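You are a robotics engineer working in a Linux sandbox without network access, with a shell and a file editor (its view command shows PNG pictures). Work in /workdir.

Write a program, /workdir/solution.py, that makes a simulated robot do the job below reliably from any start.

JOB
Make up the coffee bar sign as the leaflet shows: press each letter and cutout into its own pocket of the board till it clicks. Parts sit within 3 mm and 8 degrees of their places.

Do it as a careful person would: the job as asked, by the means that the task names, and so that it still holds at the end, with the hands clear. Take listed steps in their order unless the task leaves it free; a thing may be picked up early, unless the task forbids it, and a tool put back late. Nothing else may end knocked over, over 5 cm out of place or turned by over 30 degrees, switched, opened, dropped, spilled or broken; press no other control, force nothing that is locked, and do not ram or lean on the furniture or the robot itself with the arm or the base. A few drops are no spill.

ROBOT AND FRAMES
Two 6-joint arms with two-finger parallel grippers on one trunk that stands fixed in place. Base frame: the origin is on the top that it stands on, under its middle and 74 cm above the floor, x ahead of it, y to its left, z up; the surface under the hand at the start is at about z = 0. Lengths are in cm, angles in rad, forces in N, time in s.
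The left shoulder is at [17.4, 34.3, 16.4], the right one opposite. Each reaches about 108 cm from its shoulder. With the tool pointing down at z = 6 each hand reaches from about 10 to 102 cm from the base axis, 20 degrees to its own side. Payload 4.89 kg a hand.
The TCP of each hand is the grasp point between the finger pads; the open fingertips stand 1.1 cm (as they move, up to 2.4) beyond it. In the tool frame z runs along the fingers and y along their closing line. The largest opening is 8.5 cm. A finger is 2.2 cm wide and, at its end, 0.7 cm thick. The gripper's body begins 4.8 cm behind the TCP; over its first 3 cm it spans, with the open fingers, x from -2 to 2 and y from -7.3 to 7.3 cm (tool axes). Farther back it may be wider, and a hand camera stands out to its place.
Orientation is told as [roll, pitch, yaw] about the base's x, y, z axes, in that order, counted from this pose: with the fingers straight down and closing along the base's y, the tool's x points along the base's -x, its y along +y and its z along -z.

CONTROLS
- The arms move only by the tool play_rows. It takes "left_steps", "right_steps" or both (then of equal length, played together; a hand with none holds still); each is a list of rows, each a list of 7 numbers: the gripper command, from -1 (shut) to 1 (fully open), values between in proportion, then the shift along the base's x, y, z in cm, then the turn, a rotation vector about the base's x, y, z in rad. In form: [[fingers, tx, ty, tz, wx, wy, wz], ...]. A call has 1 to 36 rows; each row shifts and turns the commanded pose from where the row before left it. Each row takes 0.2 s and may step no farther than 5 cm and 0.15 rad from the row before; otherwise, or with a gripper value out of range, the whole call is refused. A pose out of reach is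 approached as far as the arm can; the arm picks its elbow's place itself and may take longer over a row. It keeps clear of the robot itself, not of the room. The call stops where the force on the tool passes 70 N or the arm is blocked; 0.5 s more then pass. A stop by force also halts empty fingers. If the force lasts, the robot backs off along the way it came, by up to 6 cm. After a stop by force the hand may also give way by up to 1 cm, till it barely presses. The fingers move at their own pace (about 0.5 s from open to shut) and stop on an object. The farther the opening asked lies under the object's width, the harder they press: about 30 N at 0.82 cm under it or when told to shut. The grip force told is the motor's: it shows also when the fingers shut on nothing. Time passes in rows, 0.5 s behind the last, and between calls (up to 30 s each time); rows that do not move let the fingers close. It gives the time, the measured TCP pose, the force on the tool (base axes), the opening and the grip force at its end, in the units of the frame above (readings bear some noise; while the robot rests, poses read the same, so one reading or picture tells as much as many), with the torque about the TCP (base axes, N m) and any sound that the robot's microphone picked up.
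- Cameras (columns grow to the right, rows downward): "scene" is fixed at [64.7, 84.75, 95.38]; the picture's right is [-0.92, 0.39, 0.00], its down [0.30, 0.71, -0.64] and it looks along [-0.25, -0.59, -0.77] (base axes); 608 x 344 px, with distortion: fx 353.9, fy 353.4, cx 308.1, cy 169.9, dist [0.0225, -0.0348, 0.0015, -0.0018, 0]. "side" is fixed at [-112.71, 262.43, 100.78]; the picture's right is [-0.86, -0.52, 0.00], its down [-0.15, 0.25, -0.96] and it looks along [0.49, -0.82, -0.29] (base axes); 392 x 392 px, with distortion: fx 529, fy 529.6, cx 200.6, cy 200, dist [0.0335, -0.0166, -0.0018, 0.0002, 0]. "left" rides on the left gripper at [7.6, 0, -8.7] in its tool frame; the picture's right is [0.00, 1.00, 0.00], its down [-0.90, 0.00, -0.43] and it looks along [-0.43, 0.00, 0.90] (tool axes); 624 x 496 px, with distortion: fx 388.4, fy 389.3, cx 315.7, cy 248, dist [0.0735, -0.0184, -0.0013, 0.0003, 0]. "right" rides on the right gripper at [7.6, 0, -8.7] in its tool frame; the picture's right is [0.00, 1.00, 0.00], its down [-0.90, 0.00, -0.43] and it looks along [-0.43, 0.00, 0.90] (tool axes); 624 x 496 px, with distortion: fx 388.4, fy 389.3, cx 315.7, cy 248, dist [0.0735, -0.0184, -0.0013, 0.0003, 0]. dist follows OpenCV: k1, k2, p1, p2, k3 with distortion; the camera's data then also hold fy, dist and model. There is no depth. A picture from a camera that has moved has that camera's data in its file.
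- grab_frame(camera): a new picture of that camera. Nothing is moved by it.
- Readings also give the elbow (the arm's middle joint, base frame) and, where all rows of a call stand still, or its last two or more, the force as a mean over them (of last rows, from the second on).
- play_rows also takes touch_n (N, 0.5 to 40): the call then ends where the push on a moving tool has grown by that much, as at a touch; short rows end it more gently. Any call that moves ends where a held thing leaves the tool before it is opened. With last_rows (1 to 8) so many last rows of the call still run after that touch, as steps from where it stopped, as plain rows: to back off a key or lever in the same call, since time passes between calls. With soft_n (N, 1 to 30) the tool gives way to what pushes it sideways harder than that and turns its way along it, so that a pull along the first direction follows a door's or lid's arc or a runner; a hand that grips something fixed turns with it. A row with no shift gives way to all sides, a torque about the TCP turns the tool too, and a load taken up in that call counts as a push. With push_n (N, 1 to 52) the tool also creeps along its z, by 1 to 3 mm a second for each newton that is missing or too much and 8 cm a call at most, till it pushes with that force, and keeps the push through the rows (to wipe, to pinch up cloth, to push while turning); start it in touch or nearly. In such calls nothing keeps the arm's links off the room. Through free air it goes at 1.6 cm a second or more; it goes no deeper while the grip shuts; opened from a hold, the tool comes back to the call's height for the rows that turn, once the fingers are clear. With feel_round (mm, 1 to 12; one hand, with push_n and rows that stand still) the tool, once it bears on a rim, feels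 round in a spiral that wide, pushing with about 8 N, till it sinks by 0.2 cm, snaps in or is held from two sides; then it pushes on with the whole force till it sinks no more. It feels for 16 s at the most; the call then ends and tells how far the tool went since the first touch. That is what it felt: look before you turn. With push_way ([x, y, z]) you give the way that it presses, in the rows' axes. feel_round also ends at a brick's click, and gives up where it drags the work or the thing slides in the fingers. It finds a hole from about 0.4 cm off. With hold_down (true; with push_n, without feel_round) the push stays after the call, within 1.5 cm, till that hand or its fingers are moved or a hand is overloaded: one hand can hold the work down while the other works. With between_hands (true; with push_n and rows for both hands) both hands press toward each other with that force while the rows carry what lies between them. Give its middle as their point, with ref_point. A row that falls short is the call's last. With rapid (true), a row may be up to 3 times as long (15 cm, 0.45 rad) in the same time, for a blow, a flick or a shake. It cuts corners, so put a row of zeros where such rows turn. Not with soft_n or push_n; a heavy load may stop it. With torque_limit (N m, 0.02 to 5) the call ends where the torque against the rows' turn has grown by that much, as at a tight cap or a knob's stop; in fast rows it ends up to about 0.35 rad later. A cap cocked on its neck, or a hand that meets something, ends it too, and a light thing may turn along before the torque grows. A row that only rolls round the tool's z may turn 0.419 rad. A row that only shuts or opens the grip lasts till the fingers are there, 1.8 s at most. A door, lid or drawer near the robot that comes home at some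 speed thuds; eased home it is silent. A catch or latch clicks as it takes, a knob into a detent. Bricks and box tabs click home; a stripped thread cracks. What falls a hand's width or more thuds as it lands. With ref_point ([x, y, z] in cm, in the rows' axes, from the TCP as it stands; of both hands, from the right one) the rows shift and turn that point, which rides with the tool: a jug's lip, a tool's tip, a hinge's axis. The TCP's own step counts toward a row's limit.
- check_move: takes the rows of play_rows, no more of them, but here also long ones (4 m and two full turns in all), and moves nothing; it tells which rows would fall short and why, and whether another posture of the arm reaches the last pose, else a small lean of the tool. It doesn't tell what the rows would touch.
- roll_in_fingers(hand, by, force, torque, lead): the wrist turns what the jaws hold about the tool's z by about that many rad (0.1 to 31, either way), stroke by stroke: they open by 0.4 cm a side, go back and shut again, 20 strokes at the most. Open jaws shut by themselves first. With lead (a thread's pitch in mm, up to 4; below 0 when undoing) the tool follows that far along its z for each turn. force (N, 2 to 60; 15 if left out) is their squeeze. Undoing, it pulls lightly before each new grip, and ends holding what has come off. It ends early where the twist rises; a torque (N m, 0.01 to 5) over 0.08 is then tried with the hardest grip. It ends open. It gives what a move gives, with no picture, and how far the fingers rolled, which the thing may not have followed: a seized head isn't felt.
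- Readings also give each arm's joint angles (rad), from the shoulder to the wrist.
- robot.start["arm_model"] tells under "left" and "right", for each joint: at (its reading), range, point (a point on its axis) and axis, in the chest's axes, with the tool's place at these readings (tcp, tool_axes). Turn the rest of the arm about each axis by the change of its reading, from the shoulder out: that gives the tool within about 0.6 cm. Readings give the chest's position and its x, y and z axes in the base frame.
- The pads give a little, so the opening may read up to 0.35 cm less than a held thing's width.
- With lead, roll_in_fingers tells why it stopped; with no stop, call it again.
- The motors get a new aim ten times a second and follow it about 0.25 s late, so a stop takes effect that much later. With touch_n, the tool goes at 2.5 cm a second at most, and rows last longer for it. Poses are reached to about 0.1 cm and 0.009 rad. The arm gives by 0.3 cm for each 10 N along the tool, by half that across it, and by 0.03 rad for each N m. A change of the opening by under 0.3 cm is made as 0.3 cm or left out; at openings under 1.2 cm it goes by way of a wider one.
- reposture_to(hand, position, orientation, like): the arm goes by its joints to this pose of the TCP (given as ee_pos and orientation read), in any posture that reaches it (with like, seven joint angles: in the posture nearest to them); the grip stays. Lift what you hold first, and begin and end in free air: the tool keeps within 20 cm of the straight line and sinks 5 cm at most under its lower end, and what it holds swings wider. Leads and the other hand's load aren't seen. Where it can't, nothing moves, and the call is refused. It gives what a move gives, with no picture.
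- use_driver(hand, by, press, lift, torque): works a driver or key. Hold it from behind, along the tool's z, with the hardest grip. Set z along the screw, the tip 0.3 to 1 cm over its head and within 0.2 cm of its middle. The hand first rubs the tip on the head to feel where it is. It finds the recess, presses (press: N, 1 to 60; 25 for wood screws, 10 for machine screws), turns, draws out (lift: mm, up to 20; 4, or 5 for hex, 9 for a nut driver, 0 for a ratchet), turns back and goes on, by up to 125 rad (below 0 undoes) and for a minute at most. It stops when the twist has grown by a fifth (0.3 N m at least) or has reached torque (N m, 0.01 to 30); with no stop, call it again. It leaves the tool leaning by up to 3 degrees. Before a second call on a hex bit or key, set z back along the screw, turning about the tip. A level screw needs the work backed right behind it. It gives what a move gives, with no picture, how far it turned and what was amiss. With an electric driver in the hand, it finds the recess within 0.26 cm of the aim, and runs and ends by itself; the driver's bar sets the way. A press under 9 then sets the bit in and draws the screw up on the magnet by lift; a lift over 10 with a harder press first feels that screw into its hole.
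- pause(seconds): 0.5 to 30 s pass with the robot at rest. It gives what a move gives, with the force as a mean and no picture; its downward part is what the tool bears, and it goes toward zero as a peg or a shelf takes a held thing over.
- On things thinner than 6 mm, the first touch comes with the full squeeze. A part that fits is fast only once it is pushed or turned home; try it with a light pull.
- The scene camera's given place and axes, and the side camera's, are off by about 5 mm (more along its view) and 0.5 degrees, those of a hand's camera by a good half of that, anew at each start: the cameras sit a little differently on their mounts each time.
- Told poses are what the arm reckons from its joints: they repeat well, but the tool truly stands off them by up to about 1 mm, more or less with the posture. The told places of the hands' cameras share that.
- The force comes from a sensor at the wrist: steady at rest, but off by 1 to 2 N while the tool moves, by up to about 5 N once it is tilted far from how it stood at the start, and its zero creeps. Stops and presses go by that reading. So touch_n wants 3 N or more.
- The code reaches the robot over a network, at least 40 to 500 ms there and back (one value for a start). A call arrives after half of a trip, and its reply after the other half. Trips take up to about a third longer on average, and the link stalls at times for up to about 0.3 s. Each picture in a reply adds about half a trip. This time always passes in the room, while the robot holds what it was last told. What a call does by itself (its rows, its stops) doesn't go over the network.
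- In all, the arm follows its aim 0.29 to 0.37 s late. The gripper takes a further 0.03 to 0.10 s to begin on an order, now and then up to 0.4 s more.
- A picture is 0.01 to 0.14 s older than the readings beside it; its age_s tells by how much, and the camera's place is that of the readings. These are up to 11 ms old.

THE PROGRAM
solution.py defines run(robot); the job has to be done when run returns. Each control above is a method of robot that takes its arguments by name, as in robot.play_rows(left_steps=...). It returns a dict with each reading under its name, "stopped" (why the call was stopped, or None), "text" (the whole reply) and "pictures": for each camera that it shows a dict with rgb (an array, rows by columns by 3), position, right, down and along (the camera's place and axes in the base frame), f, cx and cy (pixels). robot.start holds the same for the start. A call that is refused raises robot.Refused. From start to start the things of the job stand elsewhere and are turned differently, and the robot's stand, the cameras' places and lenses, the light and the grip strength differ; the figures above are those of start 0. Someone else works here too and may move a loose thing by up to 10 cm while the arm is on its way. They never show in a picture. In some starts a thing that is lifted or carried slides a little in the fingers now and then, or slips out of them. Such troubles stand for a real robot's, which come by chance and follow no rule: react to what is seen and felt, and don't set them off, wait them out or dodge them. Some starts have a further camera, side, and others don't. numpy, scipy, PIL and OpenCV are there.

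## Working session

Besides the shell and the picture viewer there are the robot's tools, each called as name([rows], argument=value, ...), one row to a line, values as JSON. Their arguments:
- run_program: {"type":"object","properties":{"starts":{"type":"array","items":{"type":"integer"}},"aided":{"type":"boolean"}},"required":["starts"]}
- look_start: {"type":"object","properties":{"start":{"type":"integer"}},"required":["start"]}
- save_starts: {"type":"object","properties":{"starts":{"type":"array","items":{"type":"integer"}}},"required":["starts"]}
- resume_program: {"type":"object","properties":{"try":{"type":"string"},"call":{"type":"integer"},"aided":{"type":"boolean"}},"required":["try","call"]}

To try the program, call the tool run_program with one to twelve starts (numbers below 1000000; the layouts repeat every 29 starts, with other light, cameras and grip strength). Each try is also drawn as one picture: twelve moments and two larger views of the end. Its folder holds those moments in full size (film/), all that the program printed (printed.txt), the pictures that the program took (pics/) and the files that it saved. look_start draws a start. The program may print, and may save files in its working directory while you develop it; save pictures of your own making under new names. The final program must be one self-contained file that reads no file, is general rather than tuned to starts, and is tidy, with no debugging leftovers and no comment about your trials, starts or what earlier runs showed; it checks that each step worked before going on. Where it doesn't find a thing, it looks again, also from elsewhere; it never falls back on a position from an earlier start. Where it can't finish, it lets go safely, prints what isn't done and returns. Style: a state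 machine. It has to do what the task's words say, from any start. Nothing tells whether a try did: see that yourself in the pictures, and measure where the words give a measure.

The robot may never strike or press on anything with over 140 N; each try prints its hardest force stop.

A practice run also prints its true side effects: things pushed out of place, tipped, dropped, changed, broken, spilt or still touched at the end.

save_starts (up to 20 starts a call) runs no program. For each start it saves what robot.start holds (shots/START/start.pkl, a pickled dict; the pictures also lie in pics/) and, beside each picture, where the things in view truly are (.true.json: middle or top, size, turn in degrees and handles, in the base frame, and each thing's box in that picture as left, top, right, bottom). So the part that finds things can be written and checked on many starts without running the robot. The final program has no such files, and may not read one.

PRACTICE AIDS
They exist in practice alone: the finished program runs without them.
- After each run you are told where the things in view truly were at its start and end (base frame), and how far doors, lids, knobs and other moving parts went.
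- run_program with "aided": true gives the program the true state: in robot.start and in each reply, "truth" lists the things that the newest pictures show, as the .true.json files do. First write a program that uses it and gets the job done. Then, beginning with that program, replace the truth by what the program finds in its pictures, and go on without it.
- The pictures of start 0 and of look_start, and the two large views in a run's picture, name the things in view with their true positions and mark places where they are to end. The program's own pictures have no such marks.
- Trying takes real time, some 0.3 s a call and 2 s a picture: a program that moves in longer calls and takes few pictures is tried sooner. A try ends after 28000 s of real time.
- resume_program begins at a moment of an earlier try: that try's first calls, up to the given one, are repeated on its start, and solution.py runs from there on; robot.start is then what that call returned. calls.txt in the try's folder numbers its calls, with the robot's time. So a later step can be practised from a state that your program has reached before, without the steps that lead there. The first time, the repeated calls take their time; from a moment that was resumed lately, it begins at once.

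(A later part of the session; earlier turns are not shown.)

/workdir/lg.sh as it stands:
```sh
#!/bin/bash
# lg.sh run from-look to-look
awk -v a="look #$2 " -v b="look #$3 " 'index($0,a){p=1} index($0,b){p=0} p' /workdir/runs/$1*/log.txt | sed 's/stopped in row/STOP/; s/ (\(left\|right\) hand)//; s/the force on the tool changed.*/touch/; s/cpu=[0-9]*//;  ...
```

run_program(starts=[177,182,183,186,187,188,189])

```text
start 177: the program ran to its end; ended at 694 s after 470 calls; force stops 0; side effects: none; picture: runs/022_start177/film.png
truly, at the start (base frame, cm): sign board middle [36.0, 0.0, 0.9], turned -90.0 degrees; cream c letter middle [10.4, 28.9, 1.0], turned -94.0 degrees; cream o letter middle [36.1, -26.3, 1.0], turned 112.0 degrees; cream f letter middle [23.1, -30.5, 1.0], turned -159.0 degrees; cream f letter middle [45.4, 40.4, 1.0], turned 59.0 degrees; cream e letter middle [21.6, 43.8, 1.0], turned 20.0 degrees; cream e letter middle [13.3, 4.9, 1.0], turned -51.0 degrees; yellow b letter middle [45.5, -25.8, 1.0], turned -68.0 degrees; yellow a letter middle [17.0, -22.4, 1.0], turned 28.0 degrees; yellow r letter middle [57.0, -30.5, 1.0], turned 7.0 degrees; cup cutout middle [36.2, 48.5, 1.0], turned 51.0 degrees; saucer cutout middle [6.9, 16.4, 0.6], turned 35.0 degrees; steam cutout middle [25.6, -22.3, 1.0], turned 157.0 degrees; steam cutout middle [31.2, -38.5, 1.0], turned 139.0 degrees; steam cutout middle [34.2, 38.2, 1.0], turned -47.0 degrees; bean cutout middle [41.5, 19.9, 1.0], turned 101.0 degrees
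truly, at the end (base frame, cm): sign board middle [36.3, 0.0, 0.9], turned -90.0 degrees; cream c letter middle [43.4, 11.5, 2.3], turned -90.0 degrees; cream o letter middle [43.4, 6.9, 2.3], turned 90.0 degrees; cream f letter middle [43.4, 2.3, 2.3], turned -90.0 degrees; cream f letter middle [43.5, -2.3, 2.3], turned -90.0 degrees; cream e letter middle [43.5, -11.5, 2.3], turned -89.0 degrees; cream e letter middle [43.5, -6.9, 2.3], turned -90.0 degrees; yellow b letter middle [35.8, 11.5, 2.3], turned -90.0 degrees; yellow a letter middle [35.8, 6.9, 2.3], turned -90.0 degrees; yellow r letter middle [35.8, 2.3, 2.3], turned -90.0 degrees; cup cutout middle [30.5, -8.8, 2.3], turned -90.0 degrees; saucer cutout middle [27.2, -8.2, 2.3], turned -90.0 degrees; steam cutout middle [36.3, -8.2, 2.3], turned 90.0 degrees; steam cutout middle [36.3, -5.5, 2.3], turned 90.0 degrees; steam cutout middle [36.3, -10.9, 2.3], turned -90.0 degrees; bean cutout middle [28.9, 10.0, 2.3], turned 90.0 degrees
t=203 #36 E: the part slipped from the fingers
t=375 #65 R: the part slipped from the fingers
t=498 #85 cup: the part has turned in the fingers
16 of 16 parts are seated.
robot time 694.1 pictures 112 cpu 49

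start 182: the program ran to its end; ended at 894 s after 576 calls; force stops 0; side effects: none; picture: runs/022_start182/film.png
truly, at the start (base frame, cm): sign board middle [37.1, -3.6, 0.9], turned 177.0 degrees; cream c letter middle [56.6, 31.3, 1.0], turned -128.0 degrees; cream o letter middle [28.9, -22.0, 1.0], turned 70.0 degrees; cream f letter middle [7.7, -27.4, 1.0], turned -130.0 degrees; cream f letter middle [10.7, 17.4, 1.0], turned 30.0 degrees; cream e letter middle [29.1, 30.3, 1.0], turned -78.0 degrees; cream e letter middle [43.7, 15.9, 1.0], turned -128.0 degrees; yellow b letter middle [20.5, -44.5, 1.0], turned -85.0 degrees; yellow a letter middle [55.2, -42.6, 1.0], turned 95.0 degrees; yellow r letter middle [40.4, -29.9, 1.0], turned 18.0 degrees; cup cutout middle [39.5, 41.2, 1.0], turned -6.0 degrees; saucer cutout middle [37.3, 13.8, 0.6], turned -92.0 degrees; steam cutout middle [46.7, -21.8, 1.0], turned 154.0 degrees; steam cutout middle [15.6, -8.7, 1.0], turned -158.0 degrees; steam cutout middle [50.5, 19.0, 1.0], turned -175.0 degrees; bean cutout middle [8.2, 25.9, 1.0], turned 62.0 degrees
truly, at the end (base frame, cm): sign board middle [37.2, -3.7, 0.9], turned 177.0 degrees; cream c letter middle [48.3, -11.5, 2.3], turned 177.0 degrees; cream o letter middle [43.7, -11.2, 2.3], turned -3.0 degrees; cream f letter middle [34.6, -10.7, 2.3], turned 177.0 degrees; cream f letter middle [39.1, -11.0, 2.3], turned 176.0 degrees; cream e letter middle [25.4, -10.2, 2.3], turned 176.0 degrees; cream e letter middle [30.0, -10.5, 2.3], turned 177.0 degrees; yellow b letter middle [48.7, -3.9, 2.3], turned 177.0 degrees; yellow a letter middle [44.2, -3.6, 2.3], turned 177.0 degrees; yellow r letter middle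 [39.6, -3.4, 2.3], turned 176.0 degrees; cup cutout middle [28.8, 2.6, 2.3], turned 177.0 degrees; saucer cutout middle [29.6, 5.9, 2.3], turned 177.0 degrees; steam cutout middle [29.1, -3.2, 2.3], turned 177.0 degrees; steam cutout middle [31.8, -3.3, 2.3], turned 177.0 degrees; steam cutout middle [26.4, -3.0, 2.3], turned 177.0 degrees; bean cutout middle [41.6, 3.4, 2.3], turned 178.0 degrees
t=432 #57 B: the part did not go into its pocket
t=582 #74 saucer: the part did not click
t=809 #104 bean: the part slipped from the fingers
16 of 16 parts are seated.
robot time 893.8 pictures 119 cpu 41

start 183: the program ran to its end; ended at 819 s after 528 calls; force stops 0; side effects: none; picture: runs/022_start183/film.png
truly, at the start (base frame, cm): sign board middle [34.7, 22.5, 0.9], turned -90.0 degrees; cream c letter middle [18.6, 16.0, 1.0], turned 128.0 degrees; cream o letter middle [28.2, -3.9, 1.0], turned -51.0 degrees; cream f letter middle [49.9, 51.9, 1.0], turned -136.0 degrees; cream e letter middle [14.0, 57.4, 1.0], turned -136.0 degrees; cream e letter middle [38.9, 53.2, 1.0], turned -162.0 degrees; yellow b letter middle [40.3, -2.4, 1.0], turned 104.0 degrees; yellow a letter middle [53.6, -18.1, 1.0], turned -81.0 degrees; yellow r letter middle [37.3, -11.0, 1.0], turned 172.0 degrees; cup cutout middle [36.3, 43.1, 1.0], turned 145.0 degrees; saucer cutout middle [28.1, 55.2, 0.6], turned -145.0 degrees; steam cutout middle [19.5, -12.2, 1.0], turned -175.0 degrees; steam cutout middle [11.6, 13.1, 1.0], turned 145.0 degrees; steam cutout middle [45.8, 62.9, 1.0], turned -72.0 degrees; bean cutout middle [23.2, 44.1, 1.0], turned 171.0 degrees; bean cutout middle [51.2, 3.5, 1.0], turned -15.0 degrees
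truly, at the end (base frame, cm): sign board middle [34.8, 22.5, 0.9], turned -90.0 degrees; cream c letter middle [42.0, 34.0, 2.3], turned -90.0 degrees; cream o letter middle [42.0, 29.4, 2.3], turned -90.0 degrees; cream f letter middle [42.0, 20.2, 2.3], turned -90.0 degrees; cream f letter middle [42.0, 24.8, 2.3], turned -91.0 degrees; cream e letter middle [42.0, 11.0, 2.3], turned -90.0 degrees; cream e letter middle [42.0, 15.6, 2.3], turned -90.0 degrees; yellow b letter middle [34.4, 34.0, 2.3], turned -90.0 degrees; yellow a letter middle [34.4, 29.4, 2.3], turned -90.0 degrees; yellow r letter middle [34.4, 24.8, 2.3], turned -90.0 degrees; cup cutout middle [29.0, 13.7, 2.3], turned -91.0 degrees; saucer cutout middle [25.7, 14.3, 2.3], turned -90.0 degrees; steam cutout middle [34.8, 17.0, 2.3], turned -90.0 degrees; steam cutout middle [34.8, 11.6, 2.3], turned -90.0 degrees; steam cutout middle [34.8, 14.3, 2.3], turned -90.0 degrees; bean cutout middle [27.5, 26.5, 2.3], turned 90.0 degrees
t=392 #58 saucer: the part did not click
t=569 #81 steam: the part has turned in the fingers
t=615 #88 steam: the part slipped from the fingers
16 of 16 parts are seated.
robot time 818.9 pictures 119 cpu 42

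start 186: the program ran to its end; ended at 815 s after 508 calls; force stops 0; side effects: none; picture: runs/022_start186/film.png
truly, at the start (base frame, cm): sign board middle [26.6, 9.7, 0.9], turned 99.0 degrees; cream c letter middle [47.0, 35.5, 1.0], turned -60.0 degrees; cream o letter middle [16.2, -32.6, 1.0], turned -90.0 degrees; cream f letter middle [3.8, -15.2, 1.0], turned -39.0 degrees; cream f letter middle [37.1, 37.1, 1.0], turned -32.0 degrees; cream e letter middle [26.4, 32.2, 1.0], turned 49.0 degrees; cream e letter middle [26.3, 58.1, 1.0], turned 143.0 degrees; yellow b letter middle [42.1, -39.8, 1.0], turned 58.0 degrees; yellow a letter middle [61.4, -18.7, 1.0], turned -10.0 degrees; yellow r letter middle [29.7, -14.3, 1.0], turned 102.0 degrees; cup cutout middle [28.0, 45.5, 1.0], turned -98.0 degrees; saucer cutout middle [47.0, 13.8, 0.6], turned 152.0 degrees; steam cutout middle [52.5, -17.3, 1.0], turned 135.0 degrees; steam cutout middle [46.2, -27.6, 1.0], turned -29.0 degrees; steam cutout middle [38.8, 54.8, 1.0], turned 144.0 degrees; bean cutout middle [52.8, 2.0, 1.0], turned -57.0 degrees
truly, at the end (base frame, cm): sign board middle [26.8, 9.8, 0.9], turned 99.0 degrees; cream c letter middle [21.4, -2.7, 2.3], turned 99.0 degrees; cream o letter middle [20.7, 1.9, 2.3], turned -81.0 degrees; cream f letter middle [19.3, 11.0, 2.3], turned 99.0 degrees; cream f letter middle [20.0, 6.4, 2.3], turned 99.0 degrees; cream e letter middle [18.6, 15.5, 2.3], turned 99.0 degrees; cream e letter middle [17.9, 20.0, 2.3], turned 98.0 degrees; yellow b letter middle [29.0, -1.5, 2.3], turned 99.0 degrees; yellow a letter middle [28.2, 3.0, 2.3], turned 99.0 degrees; yellow r letter middle [27.5, 7.6, 2.3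], turned 99.0 degrees; cup cutout middle [31.2, 19.4, 2.3], turned 98.0 degrees; saucer cutout middle [34.5, 19.3, 2.3], turned 99.0 degrees; steam cutout middle [25.5, 17.9, 2.3], turned 99.0 degrees; steam cutout middle [25.1, 20.6, 2.3], turned -82.0 degrees; steam cutout middle [25.9, 15.2, 2.3], turned 99.0 degrees; bean cutout middle [35.5, 1.0, 2.3], turned -81.0 degrees
t=448 #64 saucer: the part did not click
t=564 #77 cup: the part slipped from the fingers
t=688 #86 steam: the part did not go into its pocket
16 of 16 parts are seated.
robot time 815.4 pictures 105 cpu 36

start 187: the program ran to its end; ended at 699 s after 401 calls; force stops 0; side effects: none; picture: runs/022_start187/film.png
truly, at the start (base frame, cm): sign board middle [37.0, 12.2, 0.9], turned -91.0 degrees; cream c letter middle [28.1, 40.1, 1.0], turned 33.0 degrees; cream o letter middle [15.7, -7.4, 1.0], turned -176.0 degrees; cream f letter middle [56.9, -28.9, 1.0], turned -164.0 degrees; cream f letter middle [17.7, 31.5, 1.0], turned 166.0 degrees; cream e letter middle [29.4, 60.3, 1.0], turned -176.0 degrees; cream e letter middle [17.9, 21.3, 1.0], turned 166.0 degrees; yellow b letter middle [34.1, -23.0, 1.0], turned 116.0 degrees; yellow r letter middle [24.5, -19.2, 1.0], turned 94.0 degrees; cup cutout middle [63.2, 34.3, 1.0], turned -98.0 degrees; saucer cutout middle [23.7, 48.5, 0.6], turned 95.0 degrees; steam cutout middle [53.0, -14.6, 1.0], turned -104.0 degrees; steam cutout middle [44.2, -15.6, 1.0], turned 73.0 degrees; steam cutout middle [39.2, 36.4, 1.0], turned -158.0 degrees; bean cutout middle [19.6, 13.3, 1.0], turned -158.0 degrees; bean cutout middle [37.3, -15.0, 1.0], turned 19.0 degrees
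truly, at the end (base frame, cm): sign board middle [37.1, 12.2, 0.9], turned -91.0 degrees; cream c letter middle [44.6, 23.5, 2.3], turned -92.0 degrees; cream o letter middle [44.5, 18.9, 2.3], turned -91.0 degrees; cream f letter middle [44.4, 14.3, 2.3], turned -91.0 degrees; cream f letter middle [44.3, 9.7, 2.3], turned -91.0 degrees; cream e letter middle [44.2, 5.1, 2.3], turned -92.0 degrees; cream e letter middle [44.1, 0.5, 2.3], turned -91.0 degrees; yellow b letter middle [37.0, 23.7, 2.3], turned -91.0 degrees; yellow a letter middle [36.9, 19.1, 2.3], turned -92.0 degrees; yellow r letter middle [36.8, 14.5, 2.3], turned -91.0 degrees; cup cutout middle [31.1, 3.5, 2.3], turned -92.0 degrees; saucer cutout middle [27.8, 4.2, 2.3], turned -92.0 degrees; steam cutout middle [36.9, 4.0, 2.3], turned -91.0 degrees; steam cutout middle [37.0, 6.7, 2.3], turned 89.0 degrees; steam cutout middle [36.9, 1.3, 2.3], turned 89.0 degrees; bean cutout middle [30.0, 22.4, 2.3], turned -91.0 degrees
16 of 16 parts are seated.
robot time 699.1 pictures 93 cpu 30

start 188: the program ran to its end; ended at 1041 s after 647 calls; force stops 0; side effects: none; picture: runs/022_start188/film.png
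truly, at the start (base frame, cm): sign board middle [39.1, 7.7, 0.9], turned -83.0 degrees; cream c letter middle [47.7, 42.2, 1.0], turned -30.0 degrees; cream o letter middle [49.8, -18.1, 1.0], turned -117.0 degrees; cream f letter middle [20.3, -34.0, 1.0], turned 171.0 degrees; cream f letter middle [61.8, 35.1, 1.0], turned -11.0 degrees; cream e letter middle [18.1, 11.9, 1.0], turned 146.0 degrees; cream e letter middle [34.5, 57.0, 1.0], turned 172.0 degrees; yellow b letter middle [36.4, -35.9, 1.0], turned -32.0 degrees; yellow a letter middle [20.4, 21.8, 1.0], turned 0.0 degrees; yellow r letter middle [58.8, -19.4, 1.0], turned 115.0 degrees; cup cutout middle [37.7, 41.5, 1.0], turned 135.0 degrees; saucer cutout middle [43.9, 29.2, 0.6], turned 67.0 degrees; steam cutout middle [40.6, -14.4, 1.0], turned -43.0 degrees; steam cutout middle [37.1, -29.1, 1.0], turned -113.0 degrees; steam cutout middle [11.0, 27.2, 1.0], turned 40.0 degrees; bean cutout middle [29.2, 43.8, 1.0], turned -78.0 degrees
truly, at the end (base frame, cm): sign board middle [39.4, 7.8, 0.9], turned -83.0 degrees; cream c letter middle [45.2, 20.0, 2.3], turned -83.0 degrees; cream o letter middle [45.7, 15.5, 2.3], turned -83.0 degrees; cream f letter middle [46.2, 10.9, 2.3], turned -83.0 degrees; cream f letter middle [46.8, 6.3, 2.3], turned -84.0 degrees; cream e letter middle [47.3, 1.7, 2.3], turned -83.0 degrees; cream e letter middle [47.9, -2.8, 2.3], turned -83.0 degrees; yellow b letter middle [37.6, 19.1, 2.3], turned -83.0 degrees; yellow a letter middle [38.2, 14.6, 2.3], turned -84.0 degrees; yellow r letter middle [38.7, 10.0, 2.3], turned -83.0 degrees; cup cutout middle [34.6, -1.7, 2.3], turned -84.0 degrees; saucer cutout middle [31.3, -1.5, 2.3], turned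 -83.0 degrees; steam cutout middle [40.3, -0.4, 2.3], turned -83.0 degrees; steam cutout middle [40.0, 2.3, 2.3], turned -84.0 degrees; steam cutout middle [40.6, -3.1, 2.3], turned 97.0 degrees; bean cutout middle [31.6, 10.9, 2.3], turned -83.0 degrees
t=430 #65 saucer: the part did not click
t=554 #85 saucer: the part could not be made out
t=588 #90 saucer: the fingers met something on the way down
t=677 #112 saucer: the part could not be made out
16 of 16 parts are seated.
robot time 1040.9 pictures 170 cpu 76

start 189: the program ran to its end; ended at 1417 s after 772 calls; force stops 0; side effects: none; picture: runs/022_start189/film.png
truly, at the start (base frame, cm): sign board middle [31.1, 20.5, 0.9], turned -165.0 degrees; cream c letter middle [22.4, 47.4, 1.0], turned 3.0 degrees; cream o letter middle [29.8, -14.0, 1.0], turned -145.0 degrees; cream f letter middle [35.4, -29.6, 1.0], turned -61.0 degrees; cream f letter middle [16.0, 58.2, 1.0], turned -34.0 degrees; cream e letter middle [37.5, 41.8, 1.0], turned 179.0 degrees; cream e letter middle [41.9, 61.2, 1.0], turned 126.0 degrees; yellow b letter middle [44.8, -10.6, 1.0], turned 89.0 degrees; yellow a letter middle [23.7, -4.5, 1.0], turned 47.0 degrees; yellow r letter middle [23.4, -21.6, 1.0], turned -11.0 degrees; cup cutout middle [30.0, 44.9, 1.0], turned 98.0 degrees; saucer cutout middle [40.5, 50.2, 0.6], turned -141.0 degrees; steam cutout middle [12.4, -1.2, 1.0], turned 31.0 degrees; steam cutout middle [42.5, -2.5, 1.0], turned -2.0 degrees; steam cutout middle [43.1, 38.6, 1.0], turned 86.0 degrees; bean cutout middle [43.6, 43.1, 1.0], turned 93.0 degrees
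truly, at the end (base frame, cm): sign board middle [31.1, 20.6, 0.9], turned -165.0 degrees; cream c letter middle [44.1, 16.6, 2.3], turned -164.0 degrees; cream o letter middle [39.7, 15.5, 2.3], turned -165.0 degrees; cream f letter middle [35.2, 14.3, 2.3], turned -165.0 degrees; cream f letter middle [30.8, 13.1, 2.3], turned -165.0 degrees; cream e letter middle [26.3, 11.9, 2.3], turned -165.0 degrees; cream e letter middle [21.9, 10.7, 2.3], turned -165.0 degrees; yellow b letter middle [42.1, 24.0, 2.3], turned -165.0 degrees; yellow a letter middle [37.7, 22.8, 2.3], turned -165.0 degrees; yellow r letter middle [33.2, 21.6, 2.3], turned -165.0 degrees; cup cutout middle [21.1, 24.0, 2.3], turned -165.0 degrees; saucer cutout middle [20.8, 27.4, 2.3], turned 15.0 degrees; steam cutout middle [20.6, 17.8, 2.3], turned 15.0 degrees; steam cutout middle [25.8, 19.2, 2.3], turned 14.0 degrees; steam cutout middle [23.2, 18.5, 2.3], turned 15.0 degrees; bean cutout middle [33.1, 28.7, 2.3], turned 15.0 degrees
t=278 #38 E: the part slipped from the fingers
t=524 #67 saucer: the part did not click
t=524 #67 saucer: no hand can bring the part to its pocket
t=542 #72 saucer: no hand can bring the part to its pocket
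t=565 #77 saucer: no hand can bring the part to its pocket
t=586 #82 saucer: no hand can bring the part to its pocket
t=609 #87 saucer: no hand can bring the part to its pocket
t=629 #92 saucer: no hand can bring the part to its pocket
t=651 #97 saucer: no hand can bring the part to its pocket
t=672 #102 saucer: no hand can bring the part to its pocket
t=848 #112 cup: the part did not go into its pocket
t=955 #113 cup: the part did not go into its pocket
t=1086 #117 cup: the part did not go into its pocket
t=1187 #118 cup: the part did not go into its pocket
Not done: the saucer of pocket 10; no hand can bring the part to its pocket.
15 of 16 parts are seated.
robot time 1416.6 pictures 148 cpu 76
```

```bash
cd /workdir && ./lg.sh 022_start189 58 78 190 | head -150
```

```text
   look #58 left
      near fit [-0.004,-0.02,-0.027,-0.002,-0.002,0.002] 0.85 113
carry [8 R] 
   play l n=3  t=436.1 at [22.69,-21.46,7.73] F=[-0.3,0.2,-0.9] op=4.79  
   play l n=27  t=442.4 at [33.8,21.73,7.65] F=[0.2,-0.3,-0.4] op=4.79  
align [8 R] 
   look #59 left
      fit_held [0.03,0.0,-0.031,0.006,-0.01,0.006]
      fit_board [-0.03,0.011,0.005,0.0,0.001,0.002] 0.90 269
insert [8 R] 
   play l n=5 {'touch_n': 6} t=444.9 at [33.86,21.65,5.94] F=[0.1,-0.1,-0.2] op=4.79 off [0.014,-0.014,1.448,0.003,-0.004,-0.007]  
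   play l n=14 {'touch_n': 4} t=448.3 at [33.9,21.63,4.6] F=[0.1,-0.1,0.8] op=4.79 off [0.054,-0.034,0.108,0.003,-0.003,-0.006] STOP 14: touch
press [8 R] 
   play l n=6 {'push_n': 22.0,'push_way': [0,0,-1]} t=450.5 at [33.94,21.64,4.22] F=[-2.6,-0.5,19.2] op=4.79 off [0.094,-0.024,-0.272,0.0,-0.008,-0.004]  snap
   play l n=1  t=451.6 at [33.93,21.65,4.22] F=[1.5,-1.6,5.1] op=4.79 off [0.084,-0.014,-0.272,-0.001,-0.006,-0.004]  
release [8 R] 
   play l n=1  t=453.4 at [33.92,21.65,4.22] F=[0.2,-0.3,-0.2] op=5.61  
   play l n=2  t=454.7 at [33.81,21.69,6.25] F=[-0.1,0.2,-0.9] op=5.61  
choose [8 R] 
approach [9 saucer] 
   play l n=12  t=458.9 at [41.33,49.0,9.28] F=[0.3,0.7,0.3] op=7.39  
look_below [9 saucer] 
   look #60 left
      note_parts cup:0.80@[30.0,45.0] saucer:0.93@[40.5,50.2]z[0.0,1.0,-0.0,0.6]
approach [9 saucer] 
take [9 saucer]  w=5.6 op=7.4 pocket=None tilt=45
   play l n=16 {'touch_n': 6} t=464.1 at [41.39,49.07,2.29] F=[0.0,1.3,1.4] op=7.39  
   look #61 left
      near fit [-0.025,0.005,-0.046,-0.001,-0.001,0.005] 0.95 61
   play l n=1  t=465.8 at [41.39,49.06,2.3] F=[0.2,1.3,1.6] op=5.61  
   look #62 left
      near fit [-0.028,0.06,-0.039,-0.001,-0.001,0.003] 0.94 56
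carry [9 saucer] 
   play l n=3  t=467.7 at [41.37,49.05,6.86] F=[0.1,1.1,0.2] op=5.61  
   play l n=18  t=472.5 at [38.18,57.93,6.84] F=[1.9,-3.4,-2.7] op=5.61  
set_down [9 saucer] 
   play l n=22 {'touch_n': 4} t=477.4 at [38.2,57.98,2.47] F=[2.4,-3.3,-1.4] op=5.61 STOP 21: touch
   play l n=1  t=478.7 at [38.2,57.98,2.47] F=[2.2,-3.1,-2.1] op=6.57  
   play l n=2  t=480.0 at [38.18,57.95,6.31] F=[2.2,-3.6,-3.2] op=6.57  
approach [9 saucer] 
   play l n=14  t=484.4 at [38.53,56.1,10.48] F=[0.1,0.5,-0.6] op=2.97  
look_below [9 saucer] 
   look #63 left
      note_parts saucer:0.85@[39.1,56.5]
approach [9 saucer] 
take [9 saucer]  w=1.2 op=3.0 pocket=9 tilt=15
   play l n=16 {'touch_n': 6} t=489.2 at [38.54,56.18,3.48] F=[0.0,-0.2,0.1] op=2.97  
   look #64 left
      near fit [0.048,0.011,-0.023,-0.001,0.001,-0.002] 0.84 58
   play l n=1  t=491.2 at [38.54,56.18,3.49] F=[0.5,0.4,0.2] op=1.19  
   look #65 left
      near fit [0.001,0.053,-0.005,-0.002,0.001,0.014] 0.86 36
carry [9 saucer] 
   play l n=3  t=493.1 at [38.52,56.14,8.06] F=[0.3,0.4,-1.0] op=1.19  
   play l n=28  t=499.7 at [21.35,27.35,7.87] F=[0.6,0.0,-0.4] op=1.19  
align [9 saucer] 
   look #66 left
      fit_held [-0.013,-0.035,-0.01,-0.001,0.021,0.015]
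      fit_board [0.003,-0.118,0.039,-0.0,0.001,-0.003] 0.87 162
insert [9 saucer] 
   play l n=5 {'touch_n': 6} t=502.2 at [21.41,27.21,6.29] F=[0.5,0.2,0.2] op=1.19 off [-0.004,0.011,1.457,-0.0,0.005,-0.005]  
   play l n=14 {'touch_n': 4} t=505.6 at [21.42,27.19,4.83] F=[0.1,0.1,0.4] op=1.19 off [0.006,-0.009,-0.003,-0.0,0.005,-0.005] STOP 14: touch
press [9 saucer] 
   play l n=6 {'push_n': 22.0,'push_way': [0,0,-1]} t=507.7 at [21.45,27.19,4.64] F=[-5.3,0.2,21.5] op=1.19 off [0.036,-0.009,-0.193,-0.0,0.012,-0.006]  
   play l n=1  t=508.9 at [21.45,27.19,4.66] F=[-0.7,0.0,7.2] op=1.19 off [0.036,-0.009,-0.173,-0.0,0.008,-0.008]  
   play l n=1  t=510.0 at [21.37,27.23,4.69] F=[0.6,-0.6,1.7] op=1.19 off [-0.044,0.031,-0.143,0.001,0.001,-0.005]  
release [9 saucer] 
   play l n=1  t=511.3 at [21.36,27.23,4.69] F=[0.6,-0.1,-0.1] op=2.01  
   play l n=2  t=512.6 at [21.28,27.16,7.01] F=[0.4,-0.4,-0.7] op=2.01  
   look #67 left
      is_seated 9 True
press_home [9 saucer] 
   play l n=2  t=514.5 at [20.34,26.88,7.8] F=[0.0,0.0,-0.5] op=0.0  
   play l n=16 {'touch_n': 4} t=518.4 at [20.38,26.87,5.76] F=[0.2,0.1,1.3] op=0.0 STOP 16: touch
   play l n=6 {'push_n': 40.0,'push_way': [0,0,-1]} t=520.5 at [20.41,26.86,5.71] F=[-12.2,0.9,41.7] op=0.0  
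   play l n=1  t=521.6 at [20.45,26.89,5.8] F=[-0.4,-2.0,9.4] op=0.0  
   play l n=1  t=522.7 at [20.44,26.92,5.81] F=[1.4,-1.5,3.6] op=0.0  
   play l n=2  t=524.0 at [20.35,26.86,7.7] F=[0.1,-0.1,-0.9] op=0.0  
!!! SETBACK saucer the part did not click
choose [9 saucer] 
approach [9 saucer] 
!!! SETBACK saucer no hand can bring the part to its pocket
choose [9 saucer] 
approach [9 saucer] 
locate [9 saucer] 
   play l n=5  t=526.3 at [21.72,27.48,21.84] F=[0.1,-0.2,-1.1] op=8.51  
   look #68 left
      fit_board [-0.043,0.039,-0.011,0.001,0.0,-0.001] 0.92 484
      note_parts steam:0.69@[12.3,-1.2]
      stray_place [20.39,27.1,2.6]
   play l n=4  t=528.8 at [22.75,28.08,14.79] F=[0.2,-0.6,-0.2] op=8.51  
   look #69 left
      fit_board [0.003,-0.01,0.004,-0.001,-0.0,0.001] 0.89 302
   play l n=27  t=535.6 at [18.06,26.13,14.68] F=[0.5,0.5,-0.6] op=8.51  
   look #70 left
      fit_board [0.043,0.021,-0.044,0.0,-0.0,-0.0] 0.86 535
   play l n=13  t=539.5 at [21.33,24.82,14.78] F=[-0.5,1.0,0.1] op=8.51  
   look #71 left
      fit_board [-0.032,0.002,0.028,0.001,0.0,-0.006] 0.78 169
   play l n=7  t=542.3 at [22.73,26.12,14.74] F=[-0.4,0.1,0.1] op=8.51  
   look #72 left
      fit_board [-0.037,-0.029,0.015,0.0,0.0,-0.001] 0.78 181
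      stray_place [20.89,27.2,2.6]
      find_stray q=0.45 [20.72,27.12,2.29] tilt 3 yaw -165 table=False seat=True true []
approach [9 saucer] 
!!! SETBACK saucer no hand can bring the part to its pocket
choose [9 saucer] 
approach [9 saucer] 
locate [9 saucer] 
   play l n=4  t=548.6 at [21.78,26.65,21.87] F=[0.7,-0.4,-0.8] op=8.51  
   look #73 left
      fit_board [0.013,0.009,0.001,0.0,-0.0,0.001] 0.84 314
      note_parts cup:0.81@[30.0,45.0]
      stray_place [20.22,27.42,2.6]
   play l n=4  t=551.2 at [22.53,26.47,14.7] F=[-0.2,0.2,0.5] op=8.51  
   look #74 left
      fit_board [0.024,-0.012,0.033,0.0,0.001,-0.001] 0.76 163
   play l n=18  t=556.1 at [17.96,26.45,14.71] F=[1.0,-0.1,-0.7] op=8.51  
   look #75 left
      fit_board [0.048,0.028,-0.051,0.0,0.0,-0.002] 0.86 518
   play l n=19  t=561.3 at [20.18,26.24,14.97] F=[0.9,-0.6,-0.3] op=8.51  
   look #76 left
      fit_board [0.014,-0.039,-0.012,0.001,-0.0,-0.001] 0.90 476
   play l n=10  t=564.6 at [22.55,28.41,14.72] F=[0.5,-0.8,-0.2] op=8.51  
   look #77 left
      fit_board [-0.026,-0.041,0.01,-0.001,0.0,-0.001] 0.88 282
      stray_place [20.92,27.32,2.6]
      find_stray q=0.52 [20.74,27.03,2.24] tilt 4 yaw -165 table=False seat=True true []
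approach [9 saucer] 
!!! SETBACK saucer no hand can bring the part to its pocket
choose [9 saucer] 
approach [9 saucer] 
locate [9 saucer] 
   play l n=4  t=571.0 at [21.67,27.47,21.93] F=[0.6,0.3,-1.1] op=8.51  
```

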